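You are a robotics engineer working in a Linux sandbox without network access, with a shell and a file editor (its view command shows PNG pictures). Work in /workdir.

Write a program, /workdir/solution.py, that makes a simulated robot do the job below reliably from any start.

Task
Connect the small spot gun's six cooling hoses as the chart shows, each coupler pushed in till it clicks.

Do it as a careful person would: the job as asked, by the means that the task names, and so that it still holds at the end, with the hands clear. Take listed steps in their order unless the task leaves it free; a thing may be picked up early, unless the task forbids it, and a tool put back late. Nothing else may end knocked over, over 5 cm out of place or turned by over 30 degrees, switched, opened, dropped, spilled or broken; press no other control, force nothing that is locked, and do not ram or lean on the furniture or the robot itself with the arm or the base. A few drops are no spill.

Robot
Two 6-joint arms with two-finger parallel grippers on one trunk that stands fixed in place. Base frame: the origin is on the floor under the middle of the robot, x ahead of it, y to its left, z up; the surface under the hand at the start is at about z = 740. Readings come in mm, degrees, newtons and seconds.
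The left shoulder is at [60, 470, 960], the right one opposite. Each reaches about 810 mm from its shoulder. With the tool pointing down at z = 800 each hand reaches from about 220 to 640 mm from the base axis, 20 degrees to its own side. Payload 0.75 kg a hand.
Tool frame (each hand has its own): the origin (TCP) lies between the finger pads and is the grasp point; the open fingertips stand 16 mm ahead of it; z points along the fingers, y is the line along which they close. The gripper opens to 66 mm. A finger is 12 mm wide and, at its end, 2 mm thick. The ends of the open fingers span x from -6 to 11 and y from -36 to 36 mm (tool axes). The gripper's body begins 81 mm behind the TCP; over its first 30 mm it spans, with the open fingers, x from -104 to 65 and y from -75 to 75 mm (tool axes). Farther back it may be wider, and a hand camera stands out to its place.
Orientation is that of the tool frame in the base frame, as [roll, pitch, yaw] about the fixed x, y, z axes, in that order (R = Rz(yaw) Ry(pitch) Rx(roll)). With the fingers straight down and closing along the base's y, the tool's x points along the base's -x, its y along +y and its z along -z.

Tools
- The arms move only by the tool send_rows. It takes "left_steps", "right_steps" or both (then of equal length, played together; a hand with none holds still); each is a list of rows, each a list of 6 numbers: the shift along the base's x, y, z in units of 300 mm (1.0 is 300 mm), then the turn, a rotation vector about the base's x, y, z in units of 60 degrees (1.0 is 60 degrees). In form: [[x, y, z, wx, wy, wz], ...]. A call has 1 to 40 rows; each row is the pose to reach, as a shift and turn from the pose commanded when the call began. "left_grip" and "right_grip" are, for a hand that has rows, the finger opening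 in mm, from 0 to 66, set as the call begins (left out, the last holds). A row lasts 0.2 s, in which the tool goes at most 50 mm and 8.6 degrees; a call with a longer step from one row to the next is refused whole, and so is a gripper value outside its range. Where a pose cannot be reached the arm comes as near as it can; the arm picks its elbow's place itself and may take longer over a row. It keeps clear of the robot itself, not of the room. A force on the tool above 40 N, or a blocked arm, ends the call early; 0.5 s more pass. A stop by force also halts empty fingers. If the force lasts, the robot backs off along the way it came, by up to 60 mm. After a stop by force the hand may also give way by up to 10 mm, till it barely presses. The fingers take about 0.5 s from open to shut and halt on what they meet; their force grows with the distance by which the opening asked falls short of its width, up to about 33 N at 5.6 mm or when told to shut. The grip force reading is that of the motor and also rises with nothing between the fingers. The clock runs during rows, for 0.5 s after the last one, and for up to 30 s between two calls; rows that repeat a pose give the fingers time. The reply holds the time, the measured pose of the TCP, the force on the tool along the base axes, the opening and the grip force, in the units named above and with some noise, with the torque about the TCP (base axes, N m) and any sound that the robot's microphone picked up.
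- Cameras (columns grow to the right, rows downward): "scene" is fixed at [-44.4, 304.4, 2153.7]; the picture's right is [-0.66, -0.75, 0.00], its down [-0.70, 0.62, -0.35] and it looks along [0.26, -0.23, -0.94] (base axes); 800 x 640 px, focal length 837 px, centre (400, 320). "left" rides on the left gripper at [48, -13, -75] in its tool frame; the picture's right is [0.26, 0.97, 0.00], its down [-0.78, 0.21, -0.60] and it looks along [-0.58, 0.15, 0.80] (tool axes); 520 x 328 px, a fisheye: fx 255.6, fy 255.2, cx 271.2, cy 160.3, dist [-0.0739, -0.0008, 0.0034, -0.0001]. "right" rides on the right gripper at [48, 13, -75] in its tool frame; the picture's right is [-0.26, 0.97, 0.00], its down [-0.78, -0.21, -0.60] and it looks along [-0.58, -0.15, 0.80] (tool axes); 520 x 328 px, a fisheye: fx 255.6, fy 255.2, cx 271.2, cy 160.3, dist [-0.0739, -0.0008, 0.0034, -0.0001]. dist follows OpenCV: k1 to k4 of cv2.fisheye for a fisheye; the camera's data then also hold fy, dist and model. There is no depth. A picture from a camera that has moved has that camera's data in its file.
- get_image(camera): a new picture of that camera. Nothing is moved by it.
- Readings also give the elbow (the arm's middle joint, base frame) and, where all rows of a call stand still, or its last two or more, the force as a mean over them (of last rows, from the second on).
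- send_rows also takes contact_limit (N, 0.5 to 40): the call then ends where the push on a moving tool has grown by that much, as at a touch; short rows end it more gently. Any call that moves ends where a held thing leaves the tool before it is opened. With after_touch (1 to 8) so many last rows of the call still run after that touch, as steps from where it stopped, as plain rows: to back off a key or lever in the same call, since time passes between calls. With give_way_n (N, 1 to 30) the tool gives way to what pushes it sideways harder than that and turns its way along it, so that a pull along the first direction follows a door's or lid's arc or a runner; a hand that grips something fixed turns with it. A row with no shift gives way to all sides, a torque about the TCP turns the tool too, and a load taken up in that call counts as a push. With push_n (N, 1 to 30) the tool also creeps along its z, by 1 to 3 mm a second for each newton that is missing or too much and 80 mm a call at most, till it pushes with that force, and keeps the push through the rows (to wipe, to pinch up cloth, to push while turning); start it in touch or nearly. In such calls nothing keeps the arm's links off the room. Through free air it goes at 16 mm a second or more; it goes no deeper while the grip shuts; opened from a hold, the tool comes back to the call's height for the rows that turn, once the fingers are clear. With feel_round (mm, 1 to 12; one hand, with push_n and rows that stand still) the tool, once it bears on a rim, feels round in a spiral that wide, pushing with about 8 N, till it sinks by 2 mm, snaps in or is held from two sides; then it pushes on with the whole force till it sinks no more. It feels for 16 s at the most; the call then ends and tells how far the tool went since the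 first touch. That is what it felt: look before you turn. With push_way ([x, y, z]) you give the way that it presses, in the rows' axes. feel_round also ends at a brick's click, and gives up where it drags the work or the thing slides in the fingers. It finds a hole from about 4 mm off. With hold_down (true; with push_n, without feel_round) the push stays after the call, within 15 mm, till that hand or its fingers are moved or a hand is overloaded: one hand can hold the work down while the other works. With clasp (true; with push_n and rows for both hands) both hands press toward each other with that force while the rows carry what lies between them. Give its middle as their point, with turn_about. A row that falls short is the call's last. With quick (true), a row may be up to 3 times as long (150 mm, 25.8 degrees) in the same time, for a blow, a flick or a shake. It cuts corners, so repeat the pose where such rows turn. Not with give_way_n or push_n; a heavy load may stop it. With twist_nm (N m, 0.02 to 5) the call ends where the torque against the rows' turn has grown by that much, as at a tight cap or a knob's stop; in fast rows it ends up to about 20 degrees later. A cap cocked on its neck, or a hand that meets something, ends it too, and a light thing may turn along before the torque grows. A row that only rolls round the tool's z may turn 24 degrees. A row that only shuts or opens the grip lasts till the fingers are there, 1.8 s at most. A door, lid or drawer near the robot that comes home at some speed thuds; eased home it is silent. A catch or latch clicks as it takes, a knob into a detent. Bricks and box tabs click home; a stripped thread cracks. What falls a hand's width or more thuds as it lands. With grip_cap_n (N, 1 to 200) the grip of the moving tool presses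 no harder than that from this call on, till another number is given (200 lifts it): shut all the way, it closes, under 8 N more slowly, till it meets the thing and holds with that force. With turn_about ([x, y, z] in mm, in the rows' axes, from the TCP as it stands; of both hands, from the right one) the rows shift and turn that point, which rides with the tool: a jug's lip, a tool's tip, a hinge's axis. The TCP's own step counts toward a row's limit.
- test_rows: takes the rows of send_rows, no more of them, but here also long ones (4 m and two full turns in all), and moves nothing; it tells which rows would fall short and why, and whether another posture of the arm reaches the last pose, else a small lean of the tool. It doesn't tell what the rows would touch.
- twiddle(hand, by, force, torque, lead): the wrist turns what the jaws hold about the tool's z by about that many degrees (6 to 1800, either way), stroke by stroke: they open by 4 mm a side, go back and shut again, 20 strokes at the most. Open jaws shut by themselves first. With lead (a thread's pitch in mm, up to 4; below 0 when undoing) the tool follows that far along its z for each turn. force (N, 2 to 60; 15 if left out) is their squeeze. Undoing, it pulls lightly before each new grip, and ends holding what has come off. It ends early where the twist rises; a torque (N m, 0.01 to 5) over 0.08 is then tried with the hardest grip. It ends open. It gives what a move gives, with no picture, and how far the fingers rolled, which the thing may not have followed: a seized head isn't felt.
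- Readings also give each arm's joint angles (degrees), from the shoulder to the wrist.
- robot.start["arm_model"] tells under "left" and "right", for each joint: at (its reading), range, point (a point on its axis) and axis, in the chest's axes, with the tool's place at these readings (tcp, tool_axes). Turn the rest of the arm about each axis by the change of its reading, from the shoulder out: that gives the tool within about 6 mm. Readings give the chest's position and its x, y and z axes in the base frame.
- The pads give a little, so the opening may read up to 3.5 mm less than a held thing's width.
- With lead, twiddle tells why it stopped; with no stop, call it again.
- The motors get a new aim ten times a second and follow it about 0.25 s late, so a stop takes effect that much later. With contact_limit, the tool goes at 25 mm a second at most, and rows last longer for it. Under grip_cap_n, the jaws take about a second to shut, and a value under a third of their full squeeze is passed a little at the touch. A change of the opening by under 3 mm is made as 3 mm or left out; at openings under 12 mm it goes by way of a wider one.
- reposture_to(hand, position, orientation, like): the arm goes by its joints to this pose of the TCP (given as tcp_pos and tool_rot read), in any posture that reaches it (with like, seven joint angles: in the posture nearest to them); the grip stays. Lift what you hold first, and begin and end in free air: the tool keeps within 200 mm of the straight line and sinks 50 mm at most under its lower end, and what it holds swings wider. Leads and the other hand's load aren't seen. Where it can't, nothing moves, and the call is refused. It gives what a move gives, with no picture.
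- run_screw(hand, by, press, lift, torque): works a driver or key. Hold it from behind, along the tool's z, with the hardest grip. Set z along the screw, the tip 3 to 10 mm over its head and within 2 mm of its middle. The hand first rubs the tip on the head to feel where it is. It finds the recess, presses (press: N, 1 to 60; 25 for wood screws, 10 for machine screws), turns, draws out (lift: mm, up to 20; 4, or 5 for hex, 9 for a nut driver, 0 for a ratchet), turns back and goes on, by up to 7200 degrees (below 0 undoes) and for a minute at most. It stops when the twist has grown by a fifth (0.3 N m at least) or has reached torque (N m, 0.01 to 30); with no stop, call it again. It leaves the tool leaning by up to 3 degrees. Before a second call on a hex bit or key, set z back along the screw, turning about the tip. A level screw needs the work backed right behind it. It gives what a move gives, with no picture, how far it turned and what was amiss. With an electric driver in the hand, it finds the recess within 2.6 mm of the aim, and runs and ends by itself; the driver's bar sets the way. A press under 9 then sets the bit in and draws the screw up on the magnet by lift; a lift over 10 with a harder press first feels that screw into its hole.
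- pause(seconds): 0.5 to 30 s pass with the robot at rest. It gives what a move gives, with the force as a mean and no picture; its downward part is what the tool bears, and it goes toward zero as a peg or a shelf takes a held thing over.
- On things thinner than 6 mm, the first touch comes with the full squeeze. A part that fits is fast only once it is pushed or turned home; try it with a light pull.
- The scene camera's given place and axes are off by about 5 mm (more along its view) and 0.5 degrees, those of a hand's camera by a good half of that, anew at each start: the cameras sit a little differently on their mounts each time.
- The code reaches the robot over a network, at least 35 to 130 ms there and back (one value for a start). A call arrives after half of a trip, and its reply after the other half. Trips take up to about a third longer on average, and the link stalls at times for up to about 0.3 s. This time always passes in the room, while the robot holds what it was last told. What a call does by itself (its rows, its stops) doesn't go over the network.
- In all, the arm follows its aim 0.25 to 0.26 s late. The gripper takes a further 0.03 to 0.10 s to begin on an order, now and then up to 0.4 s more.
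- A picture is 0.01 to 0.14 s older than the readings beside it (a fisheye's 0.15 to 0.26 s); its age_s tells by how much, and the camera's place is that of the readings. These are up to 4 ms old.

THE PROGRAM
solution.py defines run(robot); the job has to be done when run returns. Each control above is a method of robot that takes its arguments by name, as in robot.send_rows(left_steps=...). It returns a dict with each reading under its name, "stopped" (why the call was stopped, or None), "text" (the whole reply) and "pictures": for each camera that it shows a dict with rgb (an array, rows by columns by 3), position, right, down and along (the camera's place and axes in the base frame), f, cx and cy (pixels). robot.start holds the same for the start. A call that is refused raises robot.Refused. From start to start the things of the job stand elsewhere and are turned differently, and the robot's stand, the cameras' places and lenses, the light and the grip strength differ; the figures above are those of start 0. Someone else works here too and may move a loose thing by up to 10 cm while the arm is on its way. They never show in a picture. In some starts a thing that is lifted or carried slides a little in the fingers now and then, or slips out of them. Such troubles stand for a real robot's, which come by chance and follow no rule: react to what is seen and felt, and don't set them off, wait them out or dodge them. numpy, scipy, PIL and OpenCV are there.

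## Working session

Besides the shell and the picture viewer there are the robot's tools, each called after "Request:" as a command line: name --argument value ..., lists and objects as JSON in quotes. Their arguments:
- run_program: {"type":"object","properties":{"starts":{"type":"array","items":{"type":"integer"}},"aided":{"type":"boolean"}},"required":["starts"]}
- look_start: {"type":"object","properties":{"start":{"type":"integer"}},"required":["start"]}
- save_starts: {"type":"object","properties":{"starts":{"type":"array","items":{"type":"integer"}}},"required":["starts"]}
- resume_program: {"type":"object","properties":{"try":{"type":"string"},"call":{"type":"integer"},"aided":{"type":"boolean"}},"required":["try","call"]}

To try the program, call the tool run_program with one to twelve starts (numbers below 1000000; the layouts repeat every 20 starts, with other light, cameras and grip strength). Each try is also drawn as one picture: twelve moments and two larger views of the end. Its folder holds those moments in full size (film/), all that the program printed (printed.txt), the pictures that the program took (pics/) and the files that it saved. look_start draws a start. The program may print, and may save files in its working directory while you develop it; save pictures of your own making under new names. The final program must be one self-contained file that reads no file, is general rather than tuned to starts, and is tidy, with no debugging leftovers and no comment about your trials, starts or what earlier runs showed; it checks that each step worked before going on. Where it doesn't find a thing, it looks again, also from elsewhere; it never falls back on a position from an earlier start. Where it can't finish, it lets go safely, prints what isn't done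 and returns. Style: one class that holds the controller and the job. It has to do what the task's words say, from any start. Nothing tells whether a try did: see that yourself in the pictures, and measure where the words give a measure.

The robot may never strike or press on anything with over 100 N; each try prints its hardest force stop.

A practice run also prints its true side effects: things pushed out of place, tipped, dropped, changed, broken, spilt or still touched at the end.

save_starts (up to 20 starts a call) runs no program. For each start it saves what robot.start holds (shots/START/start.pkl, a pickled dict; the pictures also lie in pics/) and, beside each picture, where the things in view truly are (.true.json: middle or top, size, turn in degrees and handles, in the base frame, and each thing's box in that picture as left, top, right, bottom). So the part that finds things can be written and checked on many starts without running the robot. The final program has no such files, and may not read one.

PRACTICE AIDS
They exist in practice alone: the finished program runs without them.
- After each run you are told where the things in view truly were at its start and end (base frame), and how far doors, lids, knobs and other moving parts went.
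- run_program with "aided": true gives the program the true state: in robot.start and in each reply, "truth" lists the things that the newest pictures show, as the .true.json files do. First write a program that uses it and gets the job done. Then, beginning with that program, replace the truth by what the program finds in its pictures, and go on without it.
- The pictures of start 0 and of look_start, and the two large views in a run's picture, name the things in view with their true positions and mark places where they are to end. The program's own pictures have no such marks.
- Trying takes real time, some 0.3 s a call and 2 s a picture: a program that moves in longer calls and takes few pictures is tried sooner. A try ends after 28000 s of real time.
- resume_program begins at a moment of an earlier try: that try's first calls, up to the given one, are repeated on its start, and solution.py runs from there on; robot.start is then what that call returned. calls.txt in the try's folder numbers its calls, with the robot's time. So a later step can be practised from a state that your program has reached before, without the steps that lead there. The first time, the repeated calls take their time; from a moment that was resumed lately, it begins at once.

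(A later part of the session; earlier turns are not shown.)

```bash
cd /workdir && sed -n 820,1300p main.py
```

```text
    def survey(self):
        """Traces all hoses in a new picture of the scene. A free end that may be another hose's counts as unseen."""
        self.scene = self.picture('scene')
        blank_gun(self.scene, self.gun)
        known, self.hoses = self.hoses, []
        for colour in CHART:
            readings = trace_hoses(self.scene, colour, self.gun, self.plugged, known)
            least, hoses = readings[0]
            for hose in hoses:
                seat, end = hose.ends
                rivals = [other for cost, others in readings if cost < least + 6 for other in others
                          if seat.socket and other.ends[0].socket == seat.socket]
                if any(norm(other.shape[-1] - hose.shape[-1]) > 15 for other in rivals):
                    end = end._replace(score=0)
                self.hoses.append(hose._replace(ends=[seat, end]))
            DEBUG_READINGS(self, colour, readings)  #D

    # Planning

    def posture(self, hand, tools):
        """The joint angles that will bring the tool to these poses."""
        return joints_at(self.shoulder[hand], tools @ inv(self.gun_skew[hand]))

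    def clearances(self, tools):
        """How clear the gripper stays of the gun with its seated couplers, and of the deck, on its way to these poses."""
        hover = hovering(tools)
        points = np.concatenate([gripper_points(tools, GRASP_OPENING), gripper_points(hover, LOOK_OPENING),
                                 gripper_points(pose(35 * EZ) @ hover, LOOK_OPENING)], -2)
        seats = [((-55, 0), (SOCKET_Y[name] - 8, SOCKET_Y[name] + 8), (-8, 8)) for name in self.plugged]
        return (box_distance(apply(inv(self.gun), points), GUN_BOXES + seats).min(-1),
                box_distance(points + np.mean(list(self.offset.values()), 0), [DECK]).min(-1))

    def pick_costs(self, tools, crowd):
        """What it costs each hand to come down to these poses."""
        gun, deck = self.clearances(tools)
        costs = excess(12, gun) + 10 * excess(2, gun) + .6 * excess(10, deck) + 10 * excess(0, deck)
        fingers = gripper_points(tools, GRASP_OPENING - 3)[..., :45, :]
        gaps = crowd.query(fingers, distance_upper_bound=10)[0].reshape(costs.shape + (5, 9)).min(-1)
        costs = costs + np.minimum(excess(9, gaps) / 6, 1) @ [16, 7, 3, 3, 3]
        high = raised(hovering(tools), TRAVEL_Z)
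        costs = np.stack([costs + np.maximum(strain(self.posture(hand, tools)), strain(self.posture(hand, high)))
                          for hand in HANDS], -1)
        for hand, place in self.failures:
            near = norm(tools[..., :2, 3] + FINGER_TIP[2] * tools[..., :2, 2] - place[:2], axis=-1) < 24
            costs += near[..., None] * [22 if other == hand else 12 for other in HANDS]
        return costs

    def grip_costs(self, grips):
        """Upright grips are preferred; after failures, chance varies the choice."""
        tilts, leans, _ = np.transpose(grips)
        return .1 * abs(tilts - 20) + .01 * leans ** 2 + self.rng.random(len(grips)) * 4 * min(len(self.failures), 3)

    def approach(self, name, roll):
        """Poses of a coupler above and before its socket, and pressed home."""
        places = [[-TIP - 24, 0, CARRY_Z - SOCKET_Z], [-TIP - 24, 0, 14], [SEATED + 8, 0, 0]]
        return socket_pose(self.gun, name) @ pose(places) @ rolled(roll)

    def arrival(self, hand, name, tilt):
        """Cost and roll of a hand's best way to work at a socket; rolling toward its shoulder lengthens its reach."""
        outward = 1 if hand == 'left' else -1
        hemmed = any(SOCKET_Y[other] - SOCKET_Y[name] == 36 * outward for other in self.plugged)
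        rolls = np.array([0, 8, 16] + [24] * (not hemmed)) * -outward
        q = self.posture(hand, np.array([self.approach(name, roll) for roll in rolls]) @ holding(tilt))
        costs = strain(q).max(1) + .3 * excess(52, q[:, -1, 2]) + (.3 if hemmed else .12) * abs(rolls)
        return costs.min(), rolls[costs.argmin()]

    def plug_costs(self, couplers, yaws, names, grips, crowd):
        """What it costs to plug lying couplers, by coupler, grip, hand and socket; yaws are their windings."""
        tools = taking(couplers, grips)
        coiled = np.stack([abs(tool_yaw(self.shoulder[hand], tools) - yaws[..., None]) > 180 for hand in HANDS], -1)
        arrivals = [[[self.arrival(hand, name, grip[0])[0] for name in names] for hand in HANDS] for grip in grips]
        return (self.pick_costs(tools, crowd) + 45 * coiled + self.grip_costs(grips)[:, None])[..., None] + arrivals

    def outlook(self, shapes, seat, names, crowd):
        """How hard the last end of each foreseen shape will be to plug, allowing for errors of foresight."""
        errors = np.array([[14, 14, 10], [-14, 14, -10], [14, -14, -10], [-14, -14, 10]])
        yaws = winding(shapes, seat, names[0])[:, None] + errors[:, 2]
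        couplers = level_pose(shapes[:, None, -1] + errors * [1, 1, 0], yaws)
        costs = self.plug_costs(couplers, yaws, names, [(20, lean, 0) for lean in (0, -18, 18)], crowd)
        return 25 * np.log1p(costs.min((2, 3, 4)) / 25).mean(1)

    def disorder(self, shapes):
        """Cost of foreseen shapes that are sharply bent or stray from the table before the gun."""
        x, y, _ = np.moveaxis(apply(inv(self.gun), shapes), -1, 0)
        astray = excess(TABLE_EDGE_X + 20, x.min(1)) + excess(y.max(1), TABLE_EDGE_Y - 10) + excess(-520, y.min(1))
        return .3 * astray + 15 * excess((np.radians(np.diff(link_yaws(shapes))) ** 2).sum(1), 1)

    def grasp(self, hand, hose, thing, on_hose, grip, crowd):
        """How to take a thing, draw it clear of the gun and of a hose that covers its tip, and lift it."""
        covered = not on_hose and crowd.query(apply(thing, [18 * EX, TIP * EX]))[0].min() < 9
        x, back = apply(inv(self.gun), thing[:3, 3])[0], pose(-35 * covered * EX)
        leaning = thing @ rolled(grip[1])
        way_out = [leaning @ pose(10 * EZ), pose(-excess(x, -45) * EX + 12 * EZ) @ leaning @ back,
                   raised(pose(-excess(x, -70) * EX) @ thing @ back, CARRY_Z)]
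        return Grasp(hand, hose.colour, leaning, on_hose, holding(*grip, on_hose), np.array(way_out))

    def plug_plans(self, hose, names, crowd):
        """Plans that plug a hose's last end, the cheapest first. A first end should leave the second easy to plug."""
        seat, end = hose.ends[0].socket, hose.ends[1]
        yaw = winding(hose.shape, seat, names[0])
        costs = self.plug_costs(end.pose, np.array(yaw), names, PLUG_GRIPS, crowd) + 150 * excess(.6, end.score)
        for k, name in enumerate([] if seat else names):
            out = self.grasp(None, hose, end.pose, False, PLUG_GRIPS[0], crowd).way_out[-1]
            places = [end.pose, out, *socket_pose(self.gun, name) @ pose([(SEATED - 38) * EX, SEATED * EX])]
            ways = np.array([[[*T[:2, 3], spin]] for T, spin in zip(places, (0, 0, -yaw, -yaw))])
            shapes = dragged(hose, [LINKS], ways, False)[:, ::-1]
            costs[..., k] += np.minimum(self.outlook(shapes, name, [PARTNER[name]], crowd), 25) + self.disorder(shapes)
        for i in np.argsort(costs, None)[:20]:
            g, h, k = np.unravel_index(i, costs.shape)
            yield Plan(costs[g, h, k], self.grasp(HANDS[h], hose, end.pose, False, PLUG_GRIPS[g], crowd), names[k],
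                       self.arrival(HANDS[h], names[k], PLUG_GRIPS[g][0])[1])

    def shift_plans(self, hose, names, crowd, trials=1200):
        """Plans that take a hose somewhere and lay it so that its last end can be plugged, the cheapest first."""
        seat, end = hose.ends[0].socket, hose.ends[1]
        places = np.r_[2:LINKS - 1, LINKS]
        things = np.array([*level_pose(hose.shape[2:-2], bearing(hose.shape[3:-1] - hose.shape[1:-3])), end.pose])
        tools = np.array([*taking(things[:-1], SHIFT_GRIPS, True), taking(end.pose, SHIFT_GRIPS)])
        x, y, z = apply(inv(self.gun), things[:, :3, 3]).T
        unsure = 200 * ((x < TABLE_EDGE_X + 3) | (y > TABLE_EDGE_Y + 8) | (z > LYING_Z + 2 - SOCKET_Z))
        unsure[-1] += 60 * (end.score < .4)
        picks = self.pick_costs(tools, crowd) + self.grip_costs(SHIFT_GRIPS)[:, None] + unsure[:, None, None]
        odds = np.exp((picks.min() - picks) / 8 + (picks.min(1, keepdims=True) - picks) / 3)
        odds[-1] *= 4
        p, g, h = np.unravel_index(self.rng.choice(odds.size, trials, p=odds.ravel() / odds.sum()), odds.shape)

        moves = self.rng.normal(size=(trials, 3)) * [70, 80, 35]
        goals = level_pose(things[p, :3, 3] + moves * [1, 1, 0], bearing(things[p, :3, 0]) + moves[:, 2])
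        laying = goals @ np.array([holding(tilt, 0, flip) for tilt, _, flip in SHIFT_GRIPS])[g]
        shoulders = np.array([self.shoulder[hand] for hand in HANDS])[h]
        spins = tool_yaw(shoulders, laying) - tool_yaw(shoulders, tools[p, g])
        taut = excess(norm(goals[:, :3, 3] - hose.shape[0], axis=1), .9 * places[p] * HOSE_LENGTH / 18) * bool(seat)
        costs = (picks[p, g, h] + .5 * self.pick_costs(laying, crowd)[np.arange(trials), h] + 2 * taut
                 + 200 * (abs(spins - moves[:, 2]) > 90) + .03 * norm(moves, axis=1))

        good = np.argsort(costs)[:trials // 2]
        start = things[p[good], :3, 3] * [1, 1, 0]
        ways = np.array([start, start - excess(x[p[good], None], -70) * EX, start + moves[good]])
        shapes = dragged(hose, places[p[good]], ways, True)
        moved = norm(shapes[:, -1] - hose.shape[-1], axis=1)
        costs = (costs[good] + self.outlook(shapes, seat, names, crowd) + self.disorder(shapes) + .02 * moved
                 + excess(50, moved) * (.3 + 2 * excess(.6, end.score)) + (20 if seat else 45) + 8 * self.shifts)
        for i, cost in zip(good[np.argsort(costs)], np.sort(costs)[:20]):
            grasp = self.grasp(HANDS[h[i]], hose, things[p[i]], places[p[i]] < LINKS, SHIFT_GRIPS[g[i]], crowd)
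            yield Plan(cost, grasp, None, goals[i])

    def feasible(self, plan):
        grasp = plan.grasp
        tool = grasp.thing @ grasp.held
        onward = self.approach(plan.socket, plan.goal) if plan.socket else [raised(plan.goal, CARRY_Z), plan.goal]
        way = [self.parking(grasp.hand), raised(hovering(tool), TRAVEL_Z), hovering(tool), tool,
               *np.concatenate([grasp.way_out, onward]) @ grasp.held]
        q = self.posture(grasp.hand, route(self.shoulder[grasp.hand], way))
        return (((JOINT_RANGE[0] < q) & (q < JOINT_RANGE[1])).all() and abs(np.diff(q, axis=0)).max() < 40
                and np.min(self.clearances(np.array([tool] if plan.socket else [tool, way[-1]]))) > 0)

    def free_ends(self):
        """Each unplugged end as the last of its hose, with the sockets open to it and a cost that sets the order.

        A hose that is half done comes first, then those nearest to the gun, which later loops would cover.
        """
        for hose in self.hoses:
            seat, others = hose.ends[0].socket, [other for other in self.hoses if other is not hose]
            pairs = [pair for pair in CHART[hose.colour] if not set(pair) & set(self.plugged)]
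            if seat and PARTNER[seat] not in self.plugged:
                yield -100, hose, [PARTNER[seat]], others
            elif pairs and not seat:
                gaps = np.maximum(-apply(inv(self.gun), hose.shape)[:, 0], 0)
                delay = np.interp(gaps, (0, 45, 130, 300), (0, 100, 170, 205)).mean()
                for turned in (hose, Hose(hose.colour, hose.shape[::-1], hose.ends[::-1])):
                    yield delay, turned, [pair[int(turned.shape[-1, 1] < turned.shape[0, 1])] for pair in pairs], others

    def best_plan(self):
        ends, best = sorted(self.free_ends(), key=lambda end: end[0]), None
        for plans, least in ((self.plug_plans, 0), (self.shift_plans, 22)):
            for delay, hose, names, others in ends:
                if best is None or delay + least * (1 if hose.ends[0].socket else 2.2) < best.cost:
                    plan = next(filter(self.feasible, plans(hose, names, crowd_of(others))), None)
                    DEBUG_OPTION(self, delay, hose, plan)  #D
                    if plan and (best is None or delay + plan.cost < best.cost):
                        best = plan._replace(cost=delay + plan.cost)
        return best

    # Handling

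    def take(self, hand, tool, on_hose):
        """Comes down on a thing, narrowing the fingers so that they slip in beside it; tells how far it fell short."""
        for height, opening in ((7, None), (2, 14 if on_hose else 21), (0, None), (0, None)):
            self.go(hand, tool @ pose(-height * EZ), opening=opening, stride=10)
            miss = apply(inv(tool), self.tool(hand)[:3, 3])
            print('   at', miss, self.reading[hand + '_ft_force'])  #D
            if not height and miss[2] > -1.2:
                break
        return -miss[2]

    def pick(self, grasp, firmly):
        """Takes hold of the thing and lifts it; tells whether it is held."""
        hand, centre, on_hose = grasp.hand, grasp.thing[:3, 3], grasp.on_hose
        self.skew[hand] = pose(rotation=turn(rotvec(self.gun_skew[hand]) * EZ))
        hover = hovering(pose(self.offset[hand]) @ grasp.thing @ grasp.held)
        if not self.go(hand, raised(hover, TRAVEL_Z), hover, opening=LOOK_OPENING):
            return False
        pic = self.picture(hand)
        offset, match = register(self.scene, pic, centre, self.offset[hand])
        doubts = ([.1, 3, 3, .01, 1, 8], [.1, 2, 3, .01, 1, 4]) if on_hose else ([4, 3, 5, .01, 3, 5], [2, 2, 3, .01, 2, 3])
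        thing, share = fit_thing(pic, pose(offset) @ grasp.thing, grasp.colour, on_hose, doubts[0])
        print('  hover: reg', offset, round(match, 2), 'fit', thing[:3, 3] - centre, rotvec(inv(grasp.thing) @ thing), round(share, 2))  #D
        if match < .45 or share < .35:
            return False
        self.go(hand, thing @ grasp.held @ pose(-20 * EZ), opening=GRASP_OPENING, stride=15)
        thing, share = fit_thing(self.picture(hand), thing, grasp.colour, on_hose, doubts[1])
        print('  near: fit', thing[:3, 3] - centre, rotvec(inv(grasp.thing) @ thing), round(share, 2))  #D
        if share < .35:
            return False
        self.offset[hand] = (self.offset[hand] + thing[:3, 3] - centre) / 2
        if self.take(hand, thing @ grasp.held, on_hose) > 4 and firmly:
            return False
        self.grip(hand, 0, grip_cap_n=15 if on_hose else 200)
        print('  width', self.reading[hand + '_width'], self.reading[hand + '_finger_force'])  #D
        if self.holds(grasp):
            shift = pose((self.tool(hand) - grasp.thing @ grasp.held)[:3, 3])
            self.go(hand, *shift @ grasp.way_out @ grasp.held, stride=15)
        return self.holds(grasp)

    def holds(self, grasp):
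        low, high = (3, 11) if grasp.on_hose else (12.5, 18.5)
        return low < self.reading[grasp.hand + '_width'] < high

    def lay_down(self, grasp, goal):
        goal = pose(self.offset[grasp.hand] + 4 * EZ) @ goal
        for height, stride in ((CARRY_Z - 30, 20), (goal[2, 3] + 12, 15), (0, 8)):
            self.go(grasp.hand, raised(goal, height) @ grasp.held, stride=stride)

    def sight(self, grasp, name, held, doubt):
        """The tool's pose in the held coupler's frame, or None if coupler or socket aren't seen as they should be."""
        hand = grasp.hand
        pic, tool = self.picture(hand), self.tool(hand)
        play = np.array([3, 1, 3, .01, 5, 2]) * min(doubt / 3, 1)
        coupler, share = fit_thing(pic, tool @ inv(held), grasp.colour, False, play)
        socket, count = fit_socket(pic, self.socket(hand, name), name, self.plugged, coupler, [doubt] * 3 + [doubt / 4] * 3)
        slip = grasp.held @ inv(tool) @ coupler
        print('  sight: slip', slip[:3, 3], rotvec(slip), round(share, 2), 'socket', (socket - socket_pose(self.gun, name))[:3, 3], rotvec(socket), round(count), 'tip', apply(inv(socket) @ coupler, TIP * EX))  #D
        firm = self.holds(grasp) and abs(slip[0, 3]) < 6 and abs(slip[2, 3]) < 5 and norm(rotvec(slip)) < 14
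        if not firm or share < .35 or count < 25:
            return None
        self.true_up(hand, name, socket)
        return inv(coupler) @ tool

    def socket(self, hand, name):
        """A socket's pose as this hand finds it."""
        return pose(self.gun_offset[hand]) @ socket_pose(self.gun, name)

    def aim(self, hand, name, held, tip):
        """The tool's pose that lines the coupler up with the socket, its tip at that place of the socket's frame."""
        socket, axes = self.socket(hand, name), (self.tool(hand) @ inv(held))[:3, :3]
        lined_up = turn(np.degrees(np.cross(axes[:, 0], socket[:3, 0]))) @ axes
        return pose(apply(socket, tip - TIP * EX), lined_up) @ held

    def push_in(self, hand, name, held, aside=(0, 0, 0)):
        """Feeds the coupler into the bore in small steps, then pushes till it clicks; tells how deep its tip is."""
        def tip():
            return apply(inv(self.socket(hand, name)) @ self.tool(hand) @ inv(held), TIP * EX)

        def ahead(step):
            return self.aim(hand, name, held, (tip()[0] + step) * EX + aside)

        for _ in range(12):
            if tip()[0] < 0:
                self.go(hand, ahead(3), gain=.85)
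                print('   tip', tip(), self.reading[hand + '_ft_force'])  #D
        sag = self.sag(hand)
        for force, least_depth in PUSHES:
            if self.snapped or not least_depth < tip()[0] < 24:
                break
            if not self.press(hand, ahead(2.5), held, sag, force):
                sag = np.zeros(6)
            print('   press', force, tip(), self.reading[hand + '_ft_force'], 'STOP' * bool(self.reading['stopped']), 'SNAP' * self.snapped)  #D
        self.press(hand, self.tool(hand), held, sag, 0)
        return tip()[0]

    def push_home(self, grasp, name, roll):
        """Takes fresh holds of a coupler that sticks in its socket and pushes again; tells whether it is still there."""
        hand, grasp = grasp.hand, grasp._replace(held=holding(20))
        for _ in range(3):
            self.let_go(hand)
            guess = self.socket(hand, name) @ pose((SEATED - 3) * EX) @ rolled(roll)
            self.go(hand, guess @ grasp.held @ pose(-30 * EZ), stride=12)
            coupler, share = fit_thing(self.picture(hand), guess, grasp.colour, False, [4, 3, 3, .01, 3, 3])
            print('  lodged', (inv(guess) @ coupler)[:3, 3], round(share, 2))  #D
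            if share < .35:
                return False
            self.take(hand, coupler @ grasp.held, False)
            self.grip(hand, 0)
            held = self.sight(grasp, name, grasp.held, 3)
            if held is not None:
                self.push_in(hand, name, held)
            if self.snapped:
                break
        return True

    def plug(self, grasp, name, roll):
        """Carries the held coupler to its socket and pushes it in; tells whether it sits there."""
        hand, self.snapped = grasp.hand, False
        self.skew[hand] = self.gun_skew[hand]
        self.go(hand, *pose(self.gun_offset[hand]) @ self.approach(name, roll)[:2] @ grasp.held, stride=20)
        held = self.sight(grasp, name, grasp.held, 6) if self.holds(grasp) else None
        for aside in ([0, 0, 0], [0, 0, 0], [0, 0, 0], [0, 0, 1.2], [0, 1.2, 0], [0, -1.2, 0], [0, 0, -1.2]):
            if held is None:
                break
            for gap in (19, 14):
                self.go(hand, self.aim(hand, name, held, -gap * EX), stride=12)
            held = self.sight(grasp, name, held, 2)
            if held is not None:
                depth = self.push_in(hand, name, held, aside)
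                if self.snapped or depth > 8:
                    return self.snapped or self.push_home(grasp, name, roll)
                for gap in (8, 24):
                    self.go(hand, self.aim(hand, name, held, -gap * EX), stride=6)
                held = self.sight(grasp, name, held, 4)
        return False

    def carry_out(self, plan):
        """Tells whether the plan worked."""
        grasp, name = plan.grasp, plan.socket
        if not self.pick(grasp, firmly=bool(name)):
            return False
        if not name:
            self.lay_down(grasp, plan.goal)
            self.shifts += 1
            return True
        if self.plug(grasp, name, plan.goal):
            self.plugged.append(name)
            self.clicked += [name] * self.snapped
            self.shifts, self.failures = 0, []
            return True
        if self.holds(grasp):
            self.go(grasp.hand, self.approach(name, plan.goal)[0] @ grasp.held, grasp.way_out[-1] @ grasp.held)
            self.lay_down(grasp, pose(-12 * EZ) @ grasp.way_out[1])
        return False

    def run(self):
        for hand in HANDS:
            self.park(hand)
        if not self.locate_gun():
            print('Nothing is connected: the gun was not found.')
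            return
        for hand in HANDS:
            ready = self.calibrate(hand)
            self.park(hand)
            if not ready:
                print(f'Nothing is connected: the {hand} hand did not see the sockets.')
                return
        for _ in range(60):
            self.survey()
            if len(self.plugged) == len(SOCKET_Y):
                break
            plan = self.best_plan()
            DEBUG_PLAN(self, plan)  #D
            if plan:
                if not self.carry_out(plan):
                    self.failures.append((plan.grasp.hand, plan.grasp.thing[:3, 3]))
                    print('  FAILED')  #D
                self.let_go(plan.grasp.hand)
                self.park(plan.grasp.hand)
        left = ['-'.join(sorted(pair)) for pairs in CHART.values() for pair in pairs if not set(pair) <= set(self.clicked)]
        print('Not connected: ' + ', '.join(left) if left else 'All six hoses are connected.')


def run(robot):
    HoseFitter(robot).run()
```

```bash
cd /workdir && cat debug_tail.py && cat build.py && cat summ.py && cat mont.py && ls && ls tries 2>/dev/null | tail -5
```

```text
# ---- development only
import time as _time, pickle as _pickle, os as _os, builtins as _b
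np.set_printoptions(precision=1, suppress=True, linewidth=220)
_D = dict(n=0, log=[], t0=_time.time(), cycle=0, ims=[], limit=LIMIT, stdout=False)
def print(*a):
    if _D['stdout'] or str(a[0]).startswith(('Not', 'All')): _b.print(*a)
    with open('dbg.txt', 'a') as f: _b.print(*a, file=f)
def DEBUG_FIT(pic, T, edges, support):
    if 'dbg' not in pic:
        pic['dbg'] = cv2.resize(pic['rgb'][..., ::-1], None, fx=2, fy=2, interpolation=cv2.INTER_CUBIC)
        _D['n'] += 1; pic['dbgn'] = _D['n']
    for p, g in zip(pixels(pic, apply(T, edges.points)), support):
        if abs(p).max() < 3000: cv2.circle(pic['dbg'], tuple((p * 2 + .5).round().astype(int).tolist()), 1, (0, 255, 0) if g > .3 else (255, 0, 255), -1)
    cv2.imwrite('f%02d_%03d.jpg' % (_D['cycle'], pic['dbgn']), pic['dbg'])
def DEBUG_SEND(s, hand):
    r = s.reading
    _D['log'].append((_D['cycle'], hand, s.command[hand], s.side[hand], {k: v for k, v in r.items() if k not in ('pictures', 'truth')}))
    odd = [l for l in r['text'].split('\n') if not l.startswith(('left_', 'right_', 'left j', 'right j', 'chest', 't:', 'stops so', 'heard: snap', 'Waits')) and l.strip()]
    if odd: print('   !!', r['t'], hand, [l[-75:] if 'reach' in l else l[:85] for l in odd])
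def DEBUG_READINGS(s, colour, readings):
    print(' ', colour, [round(c) for c, _ in readings[:4]], [[e.socket or (tuple(e.pose[:2, 3].round().astype(int).tolist()), round(float(e.score), 2)) for e in h.ends] for h in s.hoses if h.colour == colour])
    if colour == 'red': _top(s, None)
def DEBUG_TRACE(ends, options):
    if _D.get('trace'):
        print('   ends', [(k, e.socket or (*e.pose[:2, 3].round().astype(int).tolist(), round(bearing(e.pose[:3, 0])), round(float(e.score), 2))) for k, e in enumerate(ends)])
        print('   opts', [(round(c), *j) for c, j, _ in options[:12]])
def _desc(plan):
    if not plan: return 'none'
    g = plan.grasp
    return '%.0f %s %s (%.0f,%.0f) yaw %.0f %s tilt %.0f lean %.0f %s-> %s %s' % (plan.cost, g.hand, g.colour, *g.thing[:2, 3], bearing(g.thing[:3, 0]), 'hose' if g.on_hose else 'end', np.degrees(np.arccos(min(-g.held[2, 2], 1))), np.degrees(np.arcsin(g.thing[2, 1])), 'flip ' * int(g.held[1, 1] < 0), plan.socket or '~', plan.goal if plan.socket else '(%.0f,%.0f) yaw %.0f' % (*plan.goal[:2, 3], bearing(plan.goal[:3, 0])))
def DEBUG_OPTION(s, delay, hose, plan):
    print('    option %.0f' % delay, hose.shape[-1, :2].round(), _desc(plan))
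    if plan: _D[id(plan.grasp)] = hose, plan.grasp
def _foresee(s, plan):
    hose = _D[id(plan.grasp)][0]; g = plan.grasp; k = norm(hose.shape - g.thing[:3, 3], axis=1).argmin(); yaw = bearing(g.thing[:3, 0])
    if plan.socket:
        spin = -winding(hose.shape, hose.ends[0].socket, plan.socket); P = socket_pose(s.gun, plan.socket)
        w = [(g.thing, 0), (g.way_out[-1], 0), (P @ pose(-53 * EX), spin), (P @ pose(-15 * EX), spin)]
    else: w = [(g.thing, 0), (g.way_out[-1], 0), (plan.goal, wrap(bearing(plan.goal[:3, 0]) - yaw))]
    return dragged(hose, [k], np.array([[[*T[:2, 3], a]] for T, a in w]), not plan.socket)[0]
def _top(s, plan):
    S = .8; x1 = s.gun[0, 3] + 70; y1 = s.gun[1, 3] + 420; p = s.scene; c = p['position']
    xs = x1 - np.arange(int(420 * S)) / S; ys = y1 - np.arange(int(1000 * S)) / S
    o = sample(p['rgb'], pixels(p, lattice(xs, ys, [LYING_Z]))).reshape(len(xs), len(ys), 3)[..., ::-1].copy()
    def uv(P):
        P = np.atleast_2d(P); P = c + (P - c) * ((LYING_Z - c[2]) / (P[:, 2] - c[2]))[:, None]
        return np.column_stack([(y1 - P[:, 1]) * S, (x1 - P[:, 0]) * S])
    for k, h in enumerate(s.hoses):
        col = [(0, 255, 255), (0, 255, 0), (255, 255, 255)][k % 3]
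        cv2.polylines(o, [(uv(h.shape) * 16).astype(np.int32)], False, col, 1, cv2.LINE_AA, 4)
        for e in h.ends: cv2.circle(o, tuple(uv(e.pose[:3, 3])[0].astype(int).tolist()), 10 if e.score else 15, col if e.score else (0, 0, 0), 1, cv2.LINE_AA)
    lab = '%d' % (_D['cycle'] + 1)
    if plan:
        a = uv(plan.grasp.thing[:3, 3])[0].astype(int).tolist()
        b = uv((socket_pose(s.gun, plan.socket) if plan.socket else plan.goal)[:3, 3])[0].astype(int).tolist()
        cv2.arrowedLine(o, a, b, (255, 0, 255), 1, cv2.LINE_AA, tipLength=.05); lab += ' %s %s' % (plan.grasp.hand, plan.socket)
        for q in uv(_foresee(s, plan)): cv2.circle(o, tuple(q.astype(int).tolist()), 2, (255, 0, 255), -1)
    cv2.putText(o, lab, (3, 330), 0, .6, (0, 255, 255), 2)
    cv2.imwrite('top%02d.jpg' % (_D['cycle'] + 1), o)
    state = {k: v for k, v in s.__dict__.items() if k not in ('robot', 'reading', 'scene', 'hoses', 'picture')}
    _pickle.dump(dict(log=_D['log']), open('log.pkl', 'wb'))
    _pickle.dump(dict(state=state, t=s.reading['t'], hoses=[(h.colour, h.shape, [tuple(e) for e in h.ends]) for h in s.hoses], pic={k: v for k, v in p.items() if isinstance(k, str) and k not in ('maps', 'rgb', 'dbg')}, png=cv2.imencode('.png', p['rgb'])[1]), open('state%02d.pkl' % (_D['cycle'] + 1), 'wb'))
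def DEBUG_PLAN(s, plan):
    _top(s, plan); _D['cycle'] += 1
    print('== %d t=%.0f real=%.0f' % (_D['cycle'], s.reading['t'], _time.time() - _D['t0']), _desc(plan))
    if _D['cycle'] > _D['limit']: raise _Done
class _Done(Exception): pass
def run(robot):
    try: HoseFitter(robot).run()
    except _Done: _b.print('cycle limit')
import sys,re
s=open('/workdir/main.py').read()
if sys.argv[1]=='final':
    s=''.join(l for l in s.splitlines(True) if not l.rstrip().endswith('#D'))
else:
    s+=open('/workdir/debug_tail.py').read().replace('LIMIT',sys.argv[1])
open('/workdir/solution.py','w').write(s)
import sys,re,glob,os
for d in sorted(glob.glob('runs/%s_start*'%sys.argv[1]),key=lambda d:int(d.split('start')[-1])):
    if len(sys.argv)>2 and d.split('start')[-1] not in sys.argv[2:]: continue
    out=[];T=open(d+'/dbg.txt').read()
    for c in T.split('\n== ')[1:]:
        h=c.split('\n')[0];n=h.split()[0]
        m=re.search(r"real=\d+ (-?\d+) (.)\w+ (.)\w+ \((-?\d+),(-?\d+)\) yaw \S+ (\w+) .*-> (\S+)",h)
        if not m: out.append(n+':none');continue
        s='%s:%s%s%s>%s'%(n,m[2].upper(),m[3],'h'*(m[6]=='hose'),m[7])
        k=len(re.findall('press 1 ',c));s+='x%d'%k if k>1 else ''
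        for key,f in (('lodged','L'),("robot's b",'b'),('thud','t'),('blocked','B'),('REFUSED','R')): s+=('!'+f)*(key in c)
        if 'force on' in c.split('sight')[0]: s+='!f'
        if 'FAILED' in c:
            s+='['+('left' if 'left the tool' in c else 'plug' if k else 'sight' if 'sight' in c else 'grip' if 'width' in c else 'short' if ' at [' in c else 'look' if 'hover' in c else 'reach')+']'
        out.append(s)
    print(d.split('_')[-1],'OK' if 'All six' in T else 'FAIL',' '.join(out))
import sys,cv2,numpy as np,os
def mont(files,out,cols=3,scale=1.0,crop=None):
    ims=[]
    for f in files:
        im=cv2.imread(f) if isinstance(f,str) else f
        if crop: im=im[crop[1]:crop[3],crop[0]:crop[2]]
        im=cv2.resize(im,None,fx=scale,fy=scale,interpolation=cv2.INTER_CUBIC if scale>1 else cv2.INTER_AREA)
        if isinstance(f,str): cv2.putText(im,os.path.basename(f)[:-4],(3,14),0,0.5,(0,255,255),1)
        ims.append(im)
    H=max(i.shape[0] for i in ims);W=max(i.shape[1] for i in ims)
    rows=(len(ims)+cols-1)//cols
    M=np.zeros((rows*H,cols*W,3),np.uint8)
    for k,im in enumerate(ims):
        M[k//cols*H:k//cols*H+im.shape[0],k%cols*W:k%cols*W+im.shape[1]]=im
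    cv2.imwrite(out,M)
if __name__=='__main__':
    a=sys.argv[1:]
    crop=None
    if ',' in a[2]: crop=[int(v) for v in a.pop(2).split(',')]
    mont(a[2:],'/workdir/v/m.png',int(a[0]),float(a[1]),crop)
B.pkl
Gs.pkl
__pycache__
ba.py
ba2.py
build.py
dbg.py
debug_tail.py
dev.py
fr.py
fr2.py
fr3.py
geo.py
kin.py
main.py
main_v1.py
main_v2.py
main_v3.py
mont.py
obs.pkl
pics
plot.py
runs
scene.py
sdbg.py
shots
sim1.py
sim2.py
sim3.py
simdraw.py
sol_018.py
sol_022.py
sol_dev.py
solution.py
start0
summ.py
t1.py
t10.py
t11.py
t12.py
t13.py
t14.py
t15.py
t16.py
t17.py
t18.py
t19.py
t2.py
t20.py
t3.py
t4.py
t5.py
t6.py
t7.py
t8.py
t9.py
tmp
tp.py
tt.py
v
vis.py
```

```bash
cd /workdir && python3 summ.py 022
```

```text
start0 OK 1:Lr>B 2:Lrh>~ 3:Rr>4x3 4:Rr>F 5:Rr>6[look] 6:Lr>6 7:Lb>3 8:Rb>E[look] 9:Rbh>~ 10:Rb>E 11:Rb>C 12:Lb>2 13:Lr>5 14:Rrh>~!f 15:Rr>D 16:Lb>A 17:Lb>1
start1 OK 1:Rr>D 2:Lr>5 3:Rr>4 4:Rrh>~[look] 5:Rrh>~[look] 6:Rrh>~[look] 7:Rrh>~[look] 8:Rrh>~[look] 9:Rrh>~[look] 10:Rrh>~[look] 11:Lr>B 12:Rr>F!L[plug] 13:Rr>6 14:Rr>F 15:Lb>2 16:Rb>C 17:Lb>3x2 18:Rb>E 19:Lb>A 20:Lb>1!b[short] 21:Lbh>~ 22:Lb>1
start2 OK 1:Rrh>~ 2:Rr>F 3:Rr>6 4:Lr>B 5:Rr>4 6:Rb>C 7:Lb>2 8:Rr>D[sight] 9:Rb>E 10:Rb>3 11:Rb>1 12:Lb>A 13:Lrh>~!f 14:Lrh>~!f 15:Rr>D 16:Rr>5
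start3 OK 1:Lr>B 2:Rr>4 3:Rb>E 4:Lb>3 5:Rr>F 6:Rr>6 7:Lb>1 8:Lb>A 9:Rr>D[grip] 10:Lr>5 11:Lrh>~ 12:Rr>D 13:Lb>2 14:Rb>C
start4 OK 1:Rr>D[left] 2:Rr>Dx3 3:Lr>5 4:Rr>F!L[plug] 5:Rr>6 6:Rr>F 7:Rb>E 8:Lb>3[short] 9:Rb>3[left] 10:Lbh>~[look] 11:Rbh>~[look] 12:Lbh>~ 13:Lb>3 14:Lr>B 15:Lrh>~ 16:Lr>4 17:Lb>2x2 18:Rb>C 19:Lb>A 20:Lb>1[short] 21:Lb>1!b[reach] 22:Rbh>~!b!f 23:Lb>1
start5 FAIL 1:Rr>F!L[plug] 2:Lr>B 3:Rr>4 4:Lr>5 5:Lrh>~[look] 6:Lrh>~!t!f 7:Lrh>~[look] 8:Lrh>~ 9:Lrh>~!f 10:Lrh>~[look] 11:Lrh>~!f 12:Lrh>~[look] 13:Lrh>~[look] 14:Lrh>~[look] 15:Lrh>~[look] 16:Lrh>~[look] 17:Lrh>~[look] 18:Lrh>~[look] 19:Lrh>~[look] 20:Lr>6!t[left] 21:Rb>E 22:Lb>3 23:Lrh>~[look] 24:Lrh>~!f 25:Lrh>~[look] 26:Lrh>~[look] 27:Lrh>~[look] 28:Lrh>~[look] 29:Lrh>~[grip] 30:Lrh>~[look] 31:Lrh>~[grip] 32:Lrh>~[look] 33:Lrh>~[look] 34:Lrh>~[grip] 35:Lrh>~
start6 OK 1:Lr>5 2:Rr>D 3:Rb>E 4:Lb>3 5:Rr>F 6:Rr>6[short] 7:Rr>6 8:Lr>B 9:Rr>4[grip] 10:Lrh>~ 11:Rr>4 12:Lb>A 13:Lb>1[sight] 14:Lbh>~!f 15:Lb>1 16:Rb>C 17:Lb>2
start7 OK 1:Rr>~ 2:Rr>F[left] 3:Rr>F[left] 4:Rrh>~ 5:Rr>F 6:Rr>6 7:Lr>B 8:Rr>4!t[short] 9:Lrh>~ 10:Rr>4 11:Rr>D 12:Rr>5 13:Rb>E 14:Rbh>~ 15:Lb>3[short] 16:Rbh>~ 17:Lb>3 18:Lb>A 19:Lb>1 20:Lb>2 21:Rb>C
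start8 OK 1:Lr>B 2:Lrh>~ 3:Lr>4 4:Rb>E 5:Lb>3[look] 6:Lb>3[look] 7:Lb>3[look] 8:Lbh>~[grip] 9:Lb>3[look] 10:Lb>3[look] 11:Rbh>~[look] 12:Rbh>~[grip] 13:Lbh>~ 14:Lb>3[look] 15:Lb>3[look] 16:Rbh>~ 17:Lb>3[look] 18:Lb>3[sight] 19:Lb>3[sight] 20:Lbh>~[grip] 21:Lb>3 22:Lr>6x3 23:Rr>F 24:Rr>D[sight] 25:Lrh>~ 26:Rr>D 27:Lr>5 28:Lb>1 29:Lb>A 30:Rb>C 31:Lb>2
start9 OK 1:Rb>E 2:Lb>3 3:Rr>4 4:Lr>B 5:Rr>F!f[sight] 6:Rr>6[grip] 7:Rr>6 8:Rr>F 9:Lr>5 10:Rr>D 11:Lb>2 12:Rb>C!f[short] 13:Rb>C 14:Lb>A 15:Lb>1
start10 FAIL 1:Rr>~ 2:Rr>F 3:Lr>6[short] 4:Rrh>~ 5:Lr>6 6:Lr>5 7:Lr>~ 8:Lr>D 9:Lb>3 10:Rb>E 11:Lr>B[sight] 12:Lb>A 13:Lb>1[sight] 14:Lbh>~ 15:Lb>1 16:Lb>2 17:Rb>C 18:none 19:none 20:none 21:none 22:none 23:none 24:none 25:none 26:none 27:none 28:none 29:none 30:none 31:none 32:none 33:none 34:none 35:none
start11 OK 1:Rr>F 2:Rr>6 3:Rr>D!f[left] 4:Rrh>~!f 5:Rr>D 6:Rrh>~!f 7:Rr>5 8:Lr>B 9:Rr>4[short] 10:Lrh>~ 11:Rr>4 12:Rb>C 13:Lb>2!t[left] 14:Lb>2 15:Rb>3x2!L 16:Rb>E 17:Rb>1 18:Lb>A
```

```bash
cd /workdir && show(){ awk -v c="$2" '/^== /{p=($2==c)} p' runs/022_start$1/dbg.txt | grep -v option | cut -c1-230; }; show 1 12; show 4 4; show 5 1; ls runs/022_start1/f12_* runs/022_start4/f04_* runs/022_start5/f01_*; ls runs/022_start1 | grep -v -E '^(f[0-9]|top|state)'
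```

```text
== 12 t=383 real=577 178 right red (363,-176) yaw -79 end tilt 20 lean 0 -> F 0
  hover: reg [ -7.4 -15.3  -1.8] 0.64 fit [ -8.  -13.   -2.9] [-0.  -2.7 -2.1] 0.82
  near: fit [ -7.5 -12.4  -1.8] [ 0.  -2.9 -2.7] 0.79
   at [ 0.3 -0.4 -6.2] [1.3, 2.8, 5.3]
   at [ 0.4  0.3 -1.6] [1.2, 3.4, 2.9]
   at [-1.1  0.4 -0. ] [2.9, 3.0, 3.5]
  width 15.5 33.2
  sight: slip [-3.  -0.4  0.6] [-0.   1.5 -0.5] 0.62 socket [-13.9 -11.7   1.4] [ 0.5 -1.7 -0.5] 82 tip [-22.    1.9  20.7]
  sight: slip [-3.7 -0.2  0.7] [-0.   1.9 -0.7] 0.63 socket [-15.  -12.5  -1.1] [-0.  -0.1 -0.4] 74 tip [-16.    0.2   0. ]
   tip [-11.1   1.5   0.9] [-5.9, -2.8, 4.0]
   tip [-9.7 -0.  -1.2] [-10.1, -2.9, 3.9]
   tip [-6.6 -0.   0.6] [-11.1, -4.0, 1.7]
   tip [-4.8 -1.1 -0.8] [-10.3, -3.4, 1.6]
   tip [-1.8 -0.4 -0.2] [-8.9, -5.3, 2.1]
   tip [ 1.1  0.6 -0.6] [-9.4, -4.1, 2.2]
   press 1 [3.7 1.4 1.9] [-10.6, -4.7, 1.3]  
   press 4 [7.9 2.6 3.5] [-11.3, -2.9, 5.2]  
   press 8 [8.3 3.6 0.8] [-29.5, -6.9, 7.1]  
   press 13 [8.4 3.7 0.5] [-32.5, -6.5, 9.5]  
   !! 422.1 right ['stopped in row 2 (right hand): the force on the tool passed its limit at 40 N (the re']
   press 30 [10.9  3.8  0.3] [5.1, 0.4, -0.8] STOP 
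   press 13 [11.3  3.5  0.1] [-27.4, -2.4, 9.4]  
   !! 424.1 right ['stopped in row 3 (right hand): the force on the tool passed its limit at 40 N (the re']
   press 38 [16.6  4.3 -0.1] [4.9, 1.3, -0.6] STOP 
   press 13 [21.6  1.2  2.5] [-17.6, -4.3, 1.6]  
   !! 426.1 right ['stopped in row 3 (right hand): the force on the tool passed its limit at 40 N (the re']
   press 46 [23.2  1.8 -1. ] [0.0, -0.1, -1.2] STOP 
   press 13 [24.2  2.7 -2.3] [-31.4, -5.3, 2.6]  
  lodged [-1.6 -5.2  1.4] 0.12
  FAILED
  blue [-2, 9, 11, 11] [[((238, 232), 0.84), ((221, -266), 0.78)], [((302, 306), 0.84), ((290, -194), 0.66)], [((296, -328), 0.79), ((324, 171), 0.59)]]
  red [-80, -61, -61, -60] [['4', 'B'], ['D', '5'], [((333, 77), 0.89), ((474, -336), 0.88)]]
== 4 t=197 real=288 157 right red (300,-300) yaw -107 end tilt 20 lean 0 -> F 0
  hover: reg [ 2.1 -2.7 -1.8] 0.9 fit [ 1.1 -3.6 -6.3] [-0.  -2.   1.3] 0.86
  near: fit [-2.8 -2.2 -6.7] [-0.  -2.2  2.3] 0.8
   at [-1.1 -0.3 -7.1] [4.0, 3.1, 5.4]
   at [ 0.3 -0.5 -1.6] [2.5, 4.2, 6.4]
   at [ 0.2  0.2 -0.4] [6.3, 10.0, 11.2]
  width 15.6 31.3
  sight: slip [-2.5 -0.   0.3] [-0.   2.4 -0.1] 0.75 socket [-15.1   5.9   5.1] [-0.1 -1.2 -0.1] 86 tip [-26.3   0.7  13.7]
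  sight: slip [-2.3 -0.2  0.2] [-0.  -0.2 -0.2] 0.67 socket [-18.4   9.5   4. ] [ 0.5 -0.1  0.1] 57 tip [-12.7  -5.5   0. ]
   tip [-10.5  -2.1   0. ] [-11.1, -6.3, 2.4]
   tip [-8.2 -0.8 -0.5] [-10.5, -6.0, 2.2]
   tip [-6.   0.5 -0.2] [-8.9, -4.2, 3.0]
   tip [-2.9  1.   0.9] [-8.4, -4.9, 4.1]
   tip [-2.3 -0.7 -1.3] [-10.3, -5.8, 1.8]
   tip [ 1.1 -0.2  0.4] [-9.7, -6.1, 2.5]
   press 1 [ 4.1 -0.   0.5] [-11.2, -5.3, 3.5]  
   press 4 [10.8  1.8  3. ] [-11.5, -5.8, 3.1]  
   press 8 [12.   1.6 -0.1] [-30.5, -9.4, 7.9]  
   !! 235.7 right ['stopped in row 2 (right hand): the force on the tool passed its limit at 40 N (the re']
   press 13 [12.1  2.  -1.8] [1.1, 2.4, 1.0] STOP 
   !! 236.9 right ['stopped in row 3 (right hand): the force on the tool passed its limit at 40 N (the re']
   press 30 [12.7  1.8 -2.4] [1.7, 2.7, -0.9] STOP 
   press 13 [13.4  1.2 -2.4] [-28.3, -5.9, 7.8]  
   !! 238.9 right ['stopped in row 2 (right hand): the force on the tool passed its limit at 40 N (the re']
   press 38 [13.7  1.5 -2.9] [0.7, 0.4, 0.1] STOP 
   press 13 [14.3  0.9 -2.8] [-26.1, -2.2, 7.7]  
   !! 240.9 right ['stopped in row 3 (right hand): the force on the tool passed its limit at 40 N (the re']
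   press 46 [15.6  1.4 -2.3] [1.4, 0.0, -0.1] STOP 
   press 13 [15.9  0.1 -2.4] [-27.2, -7.1, 4.5]  
   !! 242.9 right ['stopped in row 2 (right hand): the force on the tool passed its limit at 40 N (the re']
   press 56 [16.2  0.7 -2.5] [1.0, 1.0, 0.7] STOP 
  lodged [ 6.7 -2.2  5.6] 0.08
  FAILED
  blue [-47, -29, -29, -28] [[((267, -274), 0.87), ((217, 226), 0.88)], [((408, -398), 0.89), ((306, 92), 0.84)], [((236, 372), 0.87), ((280, -123), 0.0)]]
  red [-85, -66, -65, -64] [['D', '5'], [((310, 286), 0.95), ((394, -207), 0.87)], [((396, 98), 0.94), ((448, -364), 0.93)]]
== 1 t=39 real=41 136 right red (423,-354) yaw -103 end tilt 20 lean 0 -> F 0
  hover: reg [ 2.5 -4.6  1. ] 0.9 fit [ 2.7 -4.  -4.1] [ 0.  -2.5 -0.8] 0.88
  near: fit [ 2.6 -3.1 -3.4] [-0.  -2.7 -0.3] 0.83
   at [ 0.3  0.5 -6. ] [3.3, 1.9, 4.8]
   at [ 0.2 -0.2 -1.8] [4.2, 3.7, 2.9]
   at [ 0.3  0.1 -0.5] [3.7, 2.8, 3.1]
  width 15.7 30.9
  sight: slip [-2.4 -0.   1. ] [ 0.  -1.8  0.2] 0.66 socket [-4.2 -2.   1.1] [-0.2 -1.1 -1. ] 104 tip [-24.6  -0.4  13.9]
  sight: slip [-2.8 -0.2  0.9] [-0.  -1.9  0.3] 0.7 socket [-4.4 -1.  -0.2] [ 0.2 -0.1 -0.2] 87 tip [-15.1  -1.   -0.4]
   tip [-12.4  -0.5  -0.3] [-11.8, -7.9, 1.3]
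   tip [-10.4  -0.   -0.3] [-13.2, -7.1, 2.2]
   tip [-7.9  0.2 -0.1] [-12.4, -7.1, 1.6]
   tip [-5.6 -0.   0.1] [-13.1, -7.1, 2.0]
   tip [-3.1 -0.2  0.1] [-12.8, -6.4, 1.5]
   tip [-0.   0.8 -0.1] [-12.4, -6.2, 1.4]
   tip [ 2.6 -0.2 -0.5] [-13.4, -7.6, 2.5]
   press 1 [ 6.1 -0.2  1.1] [-12.9, -6.4, 0.6]  
   press 4 [8.8 0.4 1.5] [-19.8, -8.5, 4.5]  
   press 8 [8.9 0.8 0.9] [-29.3, -9.5, 6.5]  
   press 13 [9.  1.  0.5] [-35.2, -11.5, 5.8]  
   !! 78.6 right ['stopped in row 2 (right hand): the force on the tool passed its limit at 40 N (the re']
   press 30 [ 9.6  1.3 -0.9] [4.7, 3.1, 0.6] STOP 
   press 13 [ 9.9  1.5 -1. ] [-29.9, -8.2, 4.8]  
   !! 80.6 right ['stopped in row 3 (right hand): the force on the tool passed its limit at 40 N (the re']
   press 38 [11.5  1.3 -2. ] [6.6, 1.8, -1.0] STOP 
   press 13 [11.9  0.9 -2.1] [-26.6, -6.5, 4.4]  
   !! 82.6 right ['stopped in row 3 (right hand): the force on the tool passed its limit at 40 N (the re']
   press 46 [14.   0.7 -3.3] [2.1, 0.9, -1.2] STOP 
   press 13 [14.6  0.6 -3. ] [-30.7, -9.3, 1.1]  
   !! 84.5 right ['stopped in row 2 (right hand): the force on the tool passed its limit at 40 N (the re']
   press 56 [16.2  0.6 -2.9] [2.3, 1.2, -1.6] STOP 
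  lodged [7.6 3.3 6.7] 0.13
  FAILED
  blue [-80, -64, -63, -62] [[((291, -272), 0.89), ((384, 205), 0.84)], [((342, -262), 0.92), ((352, 238), 0.83)], [((318, -74), 0.88), ((267, 419), 0.77)]]
  red [-86, -75, -71, -69] [[((453, 130), 0.94), ((519, -337), 0.96)], [((388, -63), 0.94), ((414, 434), 0.88)], [((527, -313), 0.95), ((484, 120), 0.9)]]
runs/022_start1/f12_031.jpg
runs/022_start1/f12_032.jpg
runs/022_start1/f12_033.jpg
runs/022_start1/f12_034.jpg
runs/022_start1/f12_035.jpg
runs/022_start4/f04_019.jpg
runs/022_start4/f04_020.jpg
runs/022_start4/f04_021.jpg
runs/022_start4/f04_022.jpg
runs/022_start4/f04_023.jpg
runs/022_start5/f01_005.jpg
runs/022_start5/f01_006.jpg
runs/022_start5/f01_007.jpg
runs/022_start5/f01_008.jpg
runs/022_start5/f01_009.jpg
calls.txt
dbg.txt
film
film.png
log.pkl
pics
printed.txt
solution.py
```

```bash
cd /workdir && python3 mont.py 2 0.9 runs/022_start1/f12_034.jpg runs/022_start1/f12_035.jpg runs/022_start4/f04_022.jpg runs/022_start4/f04_023.jpg runs/022_start5/f01_008.jpg runs/022_start5/f01_009.jpg
```

```text
(no output)
```

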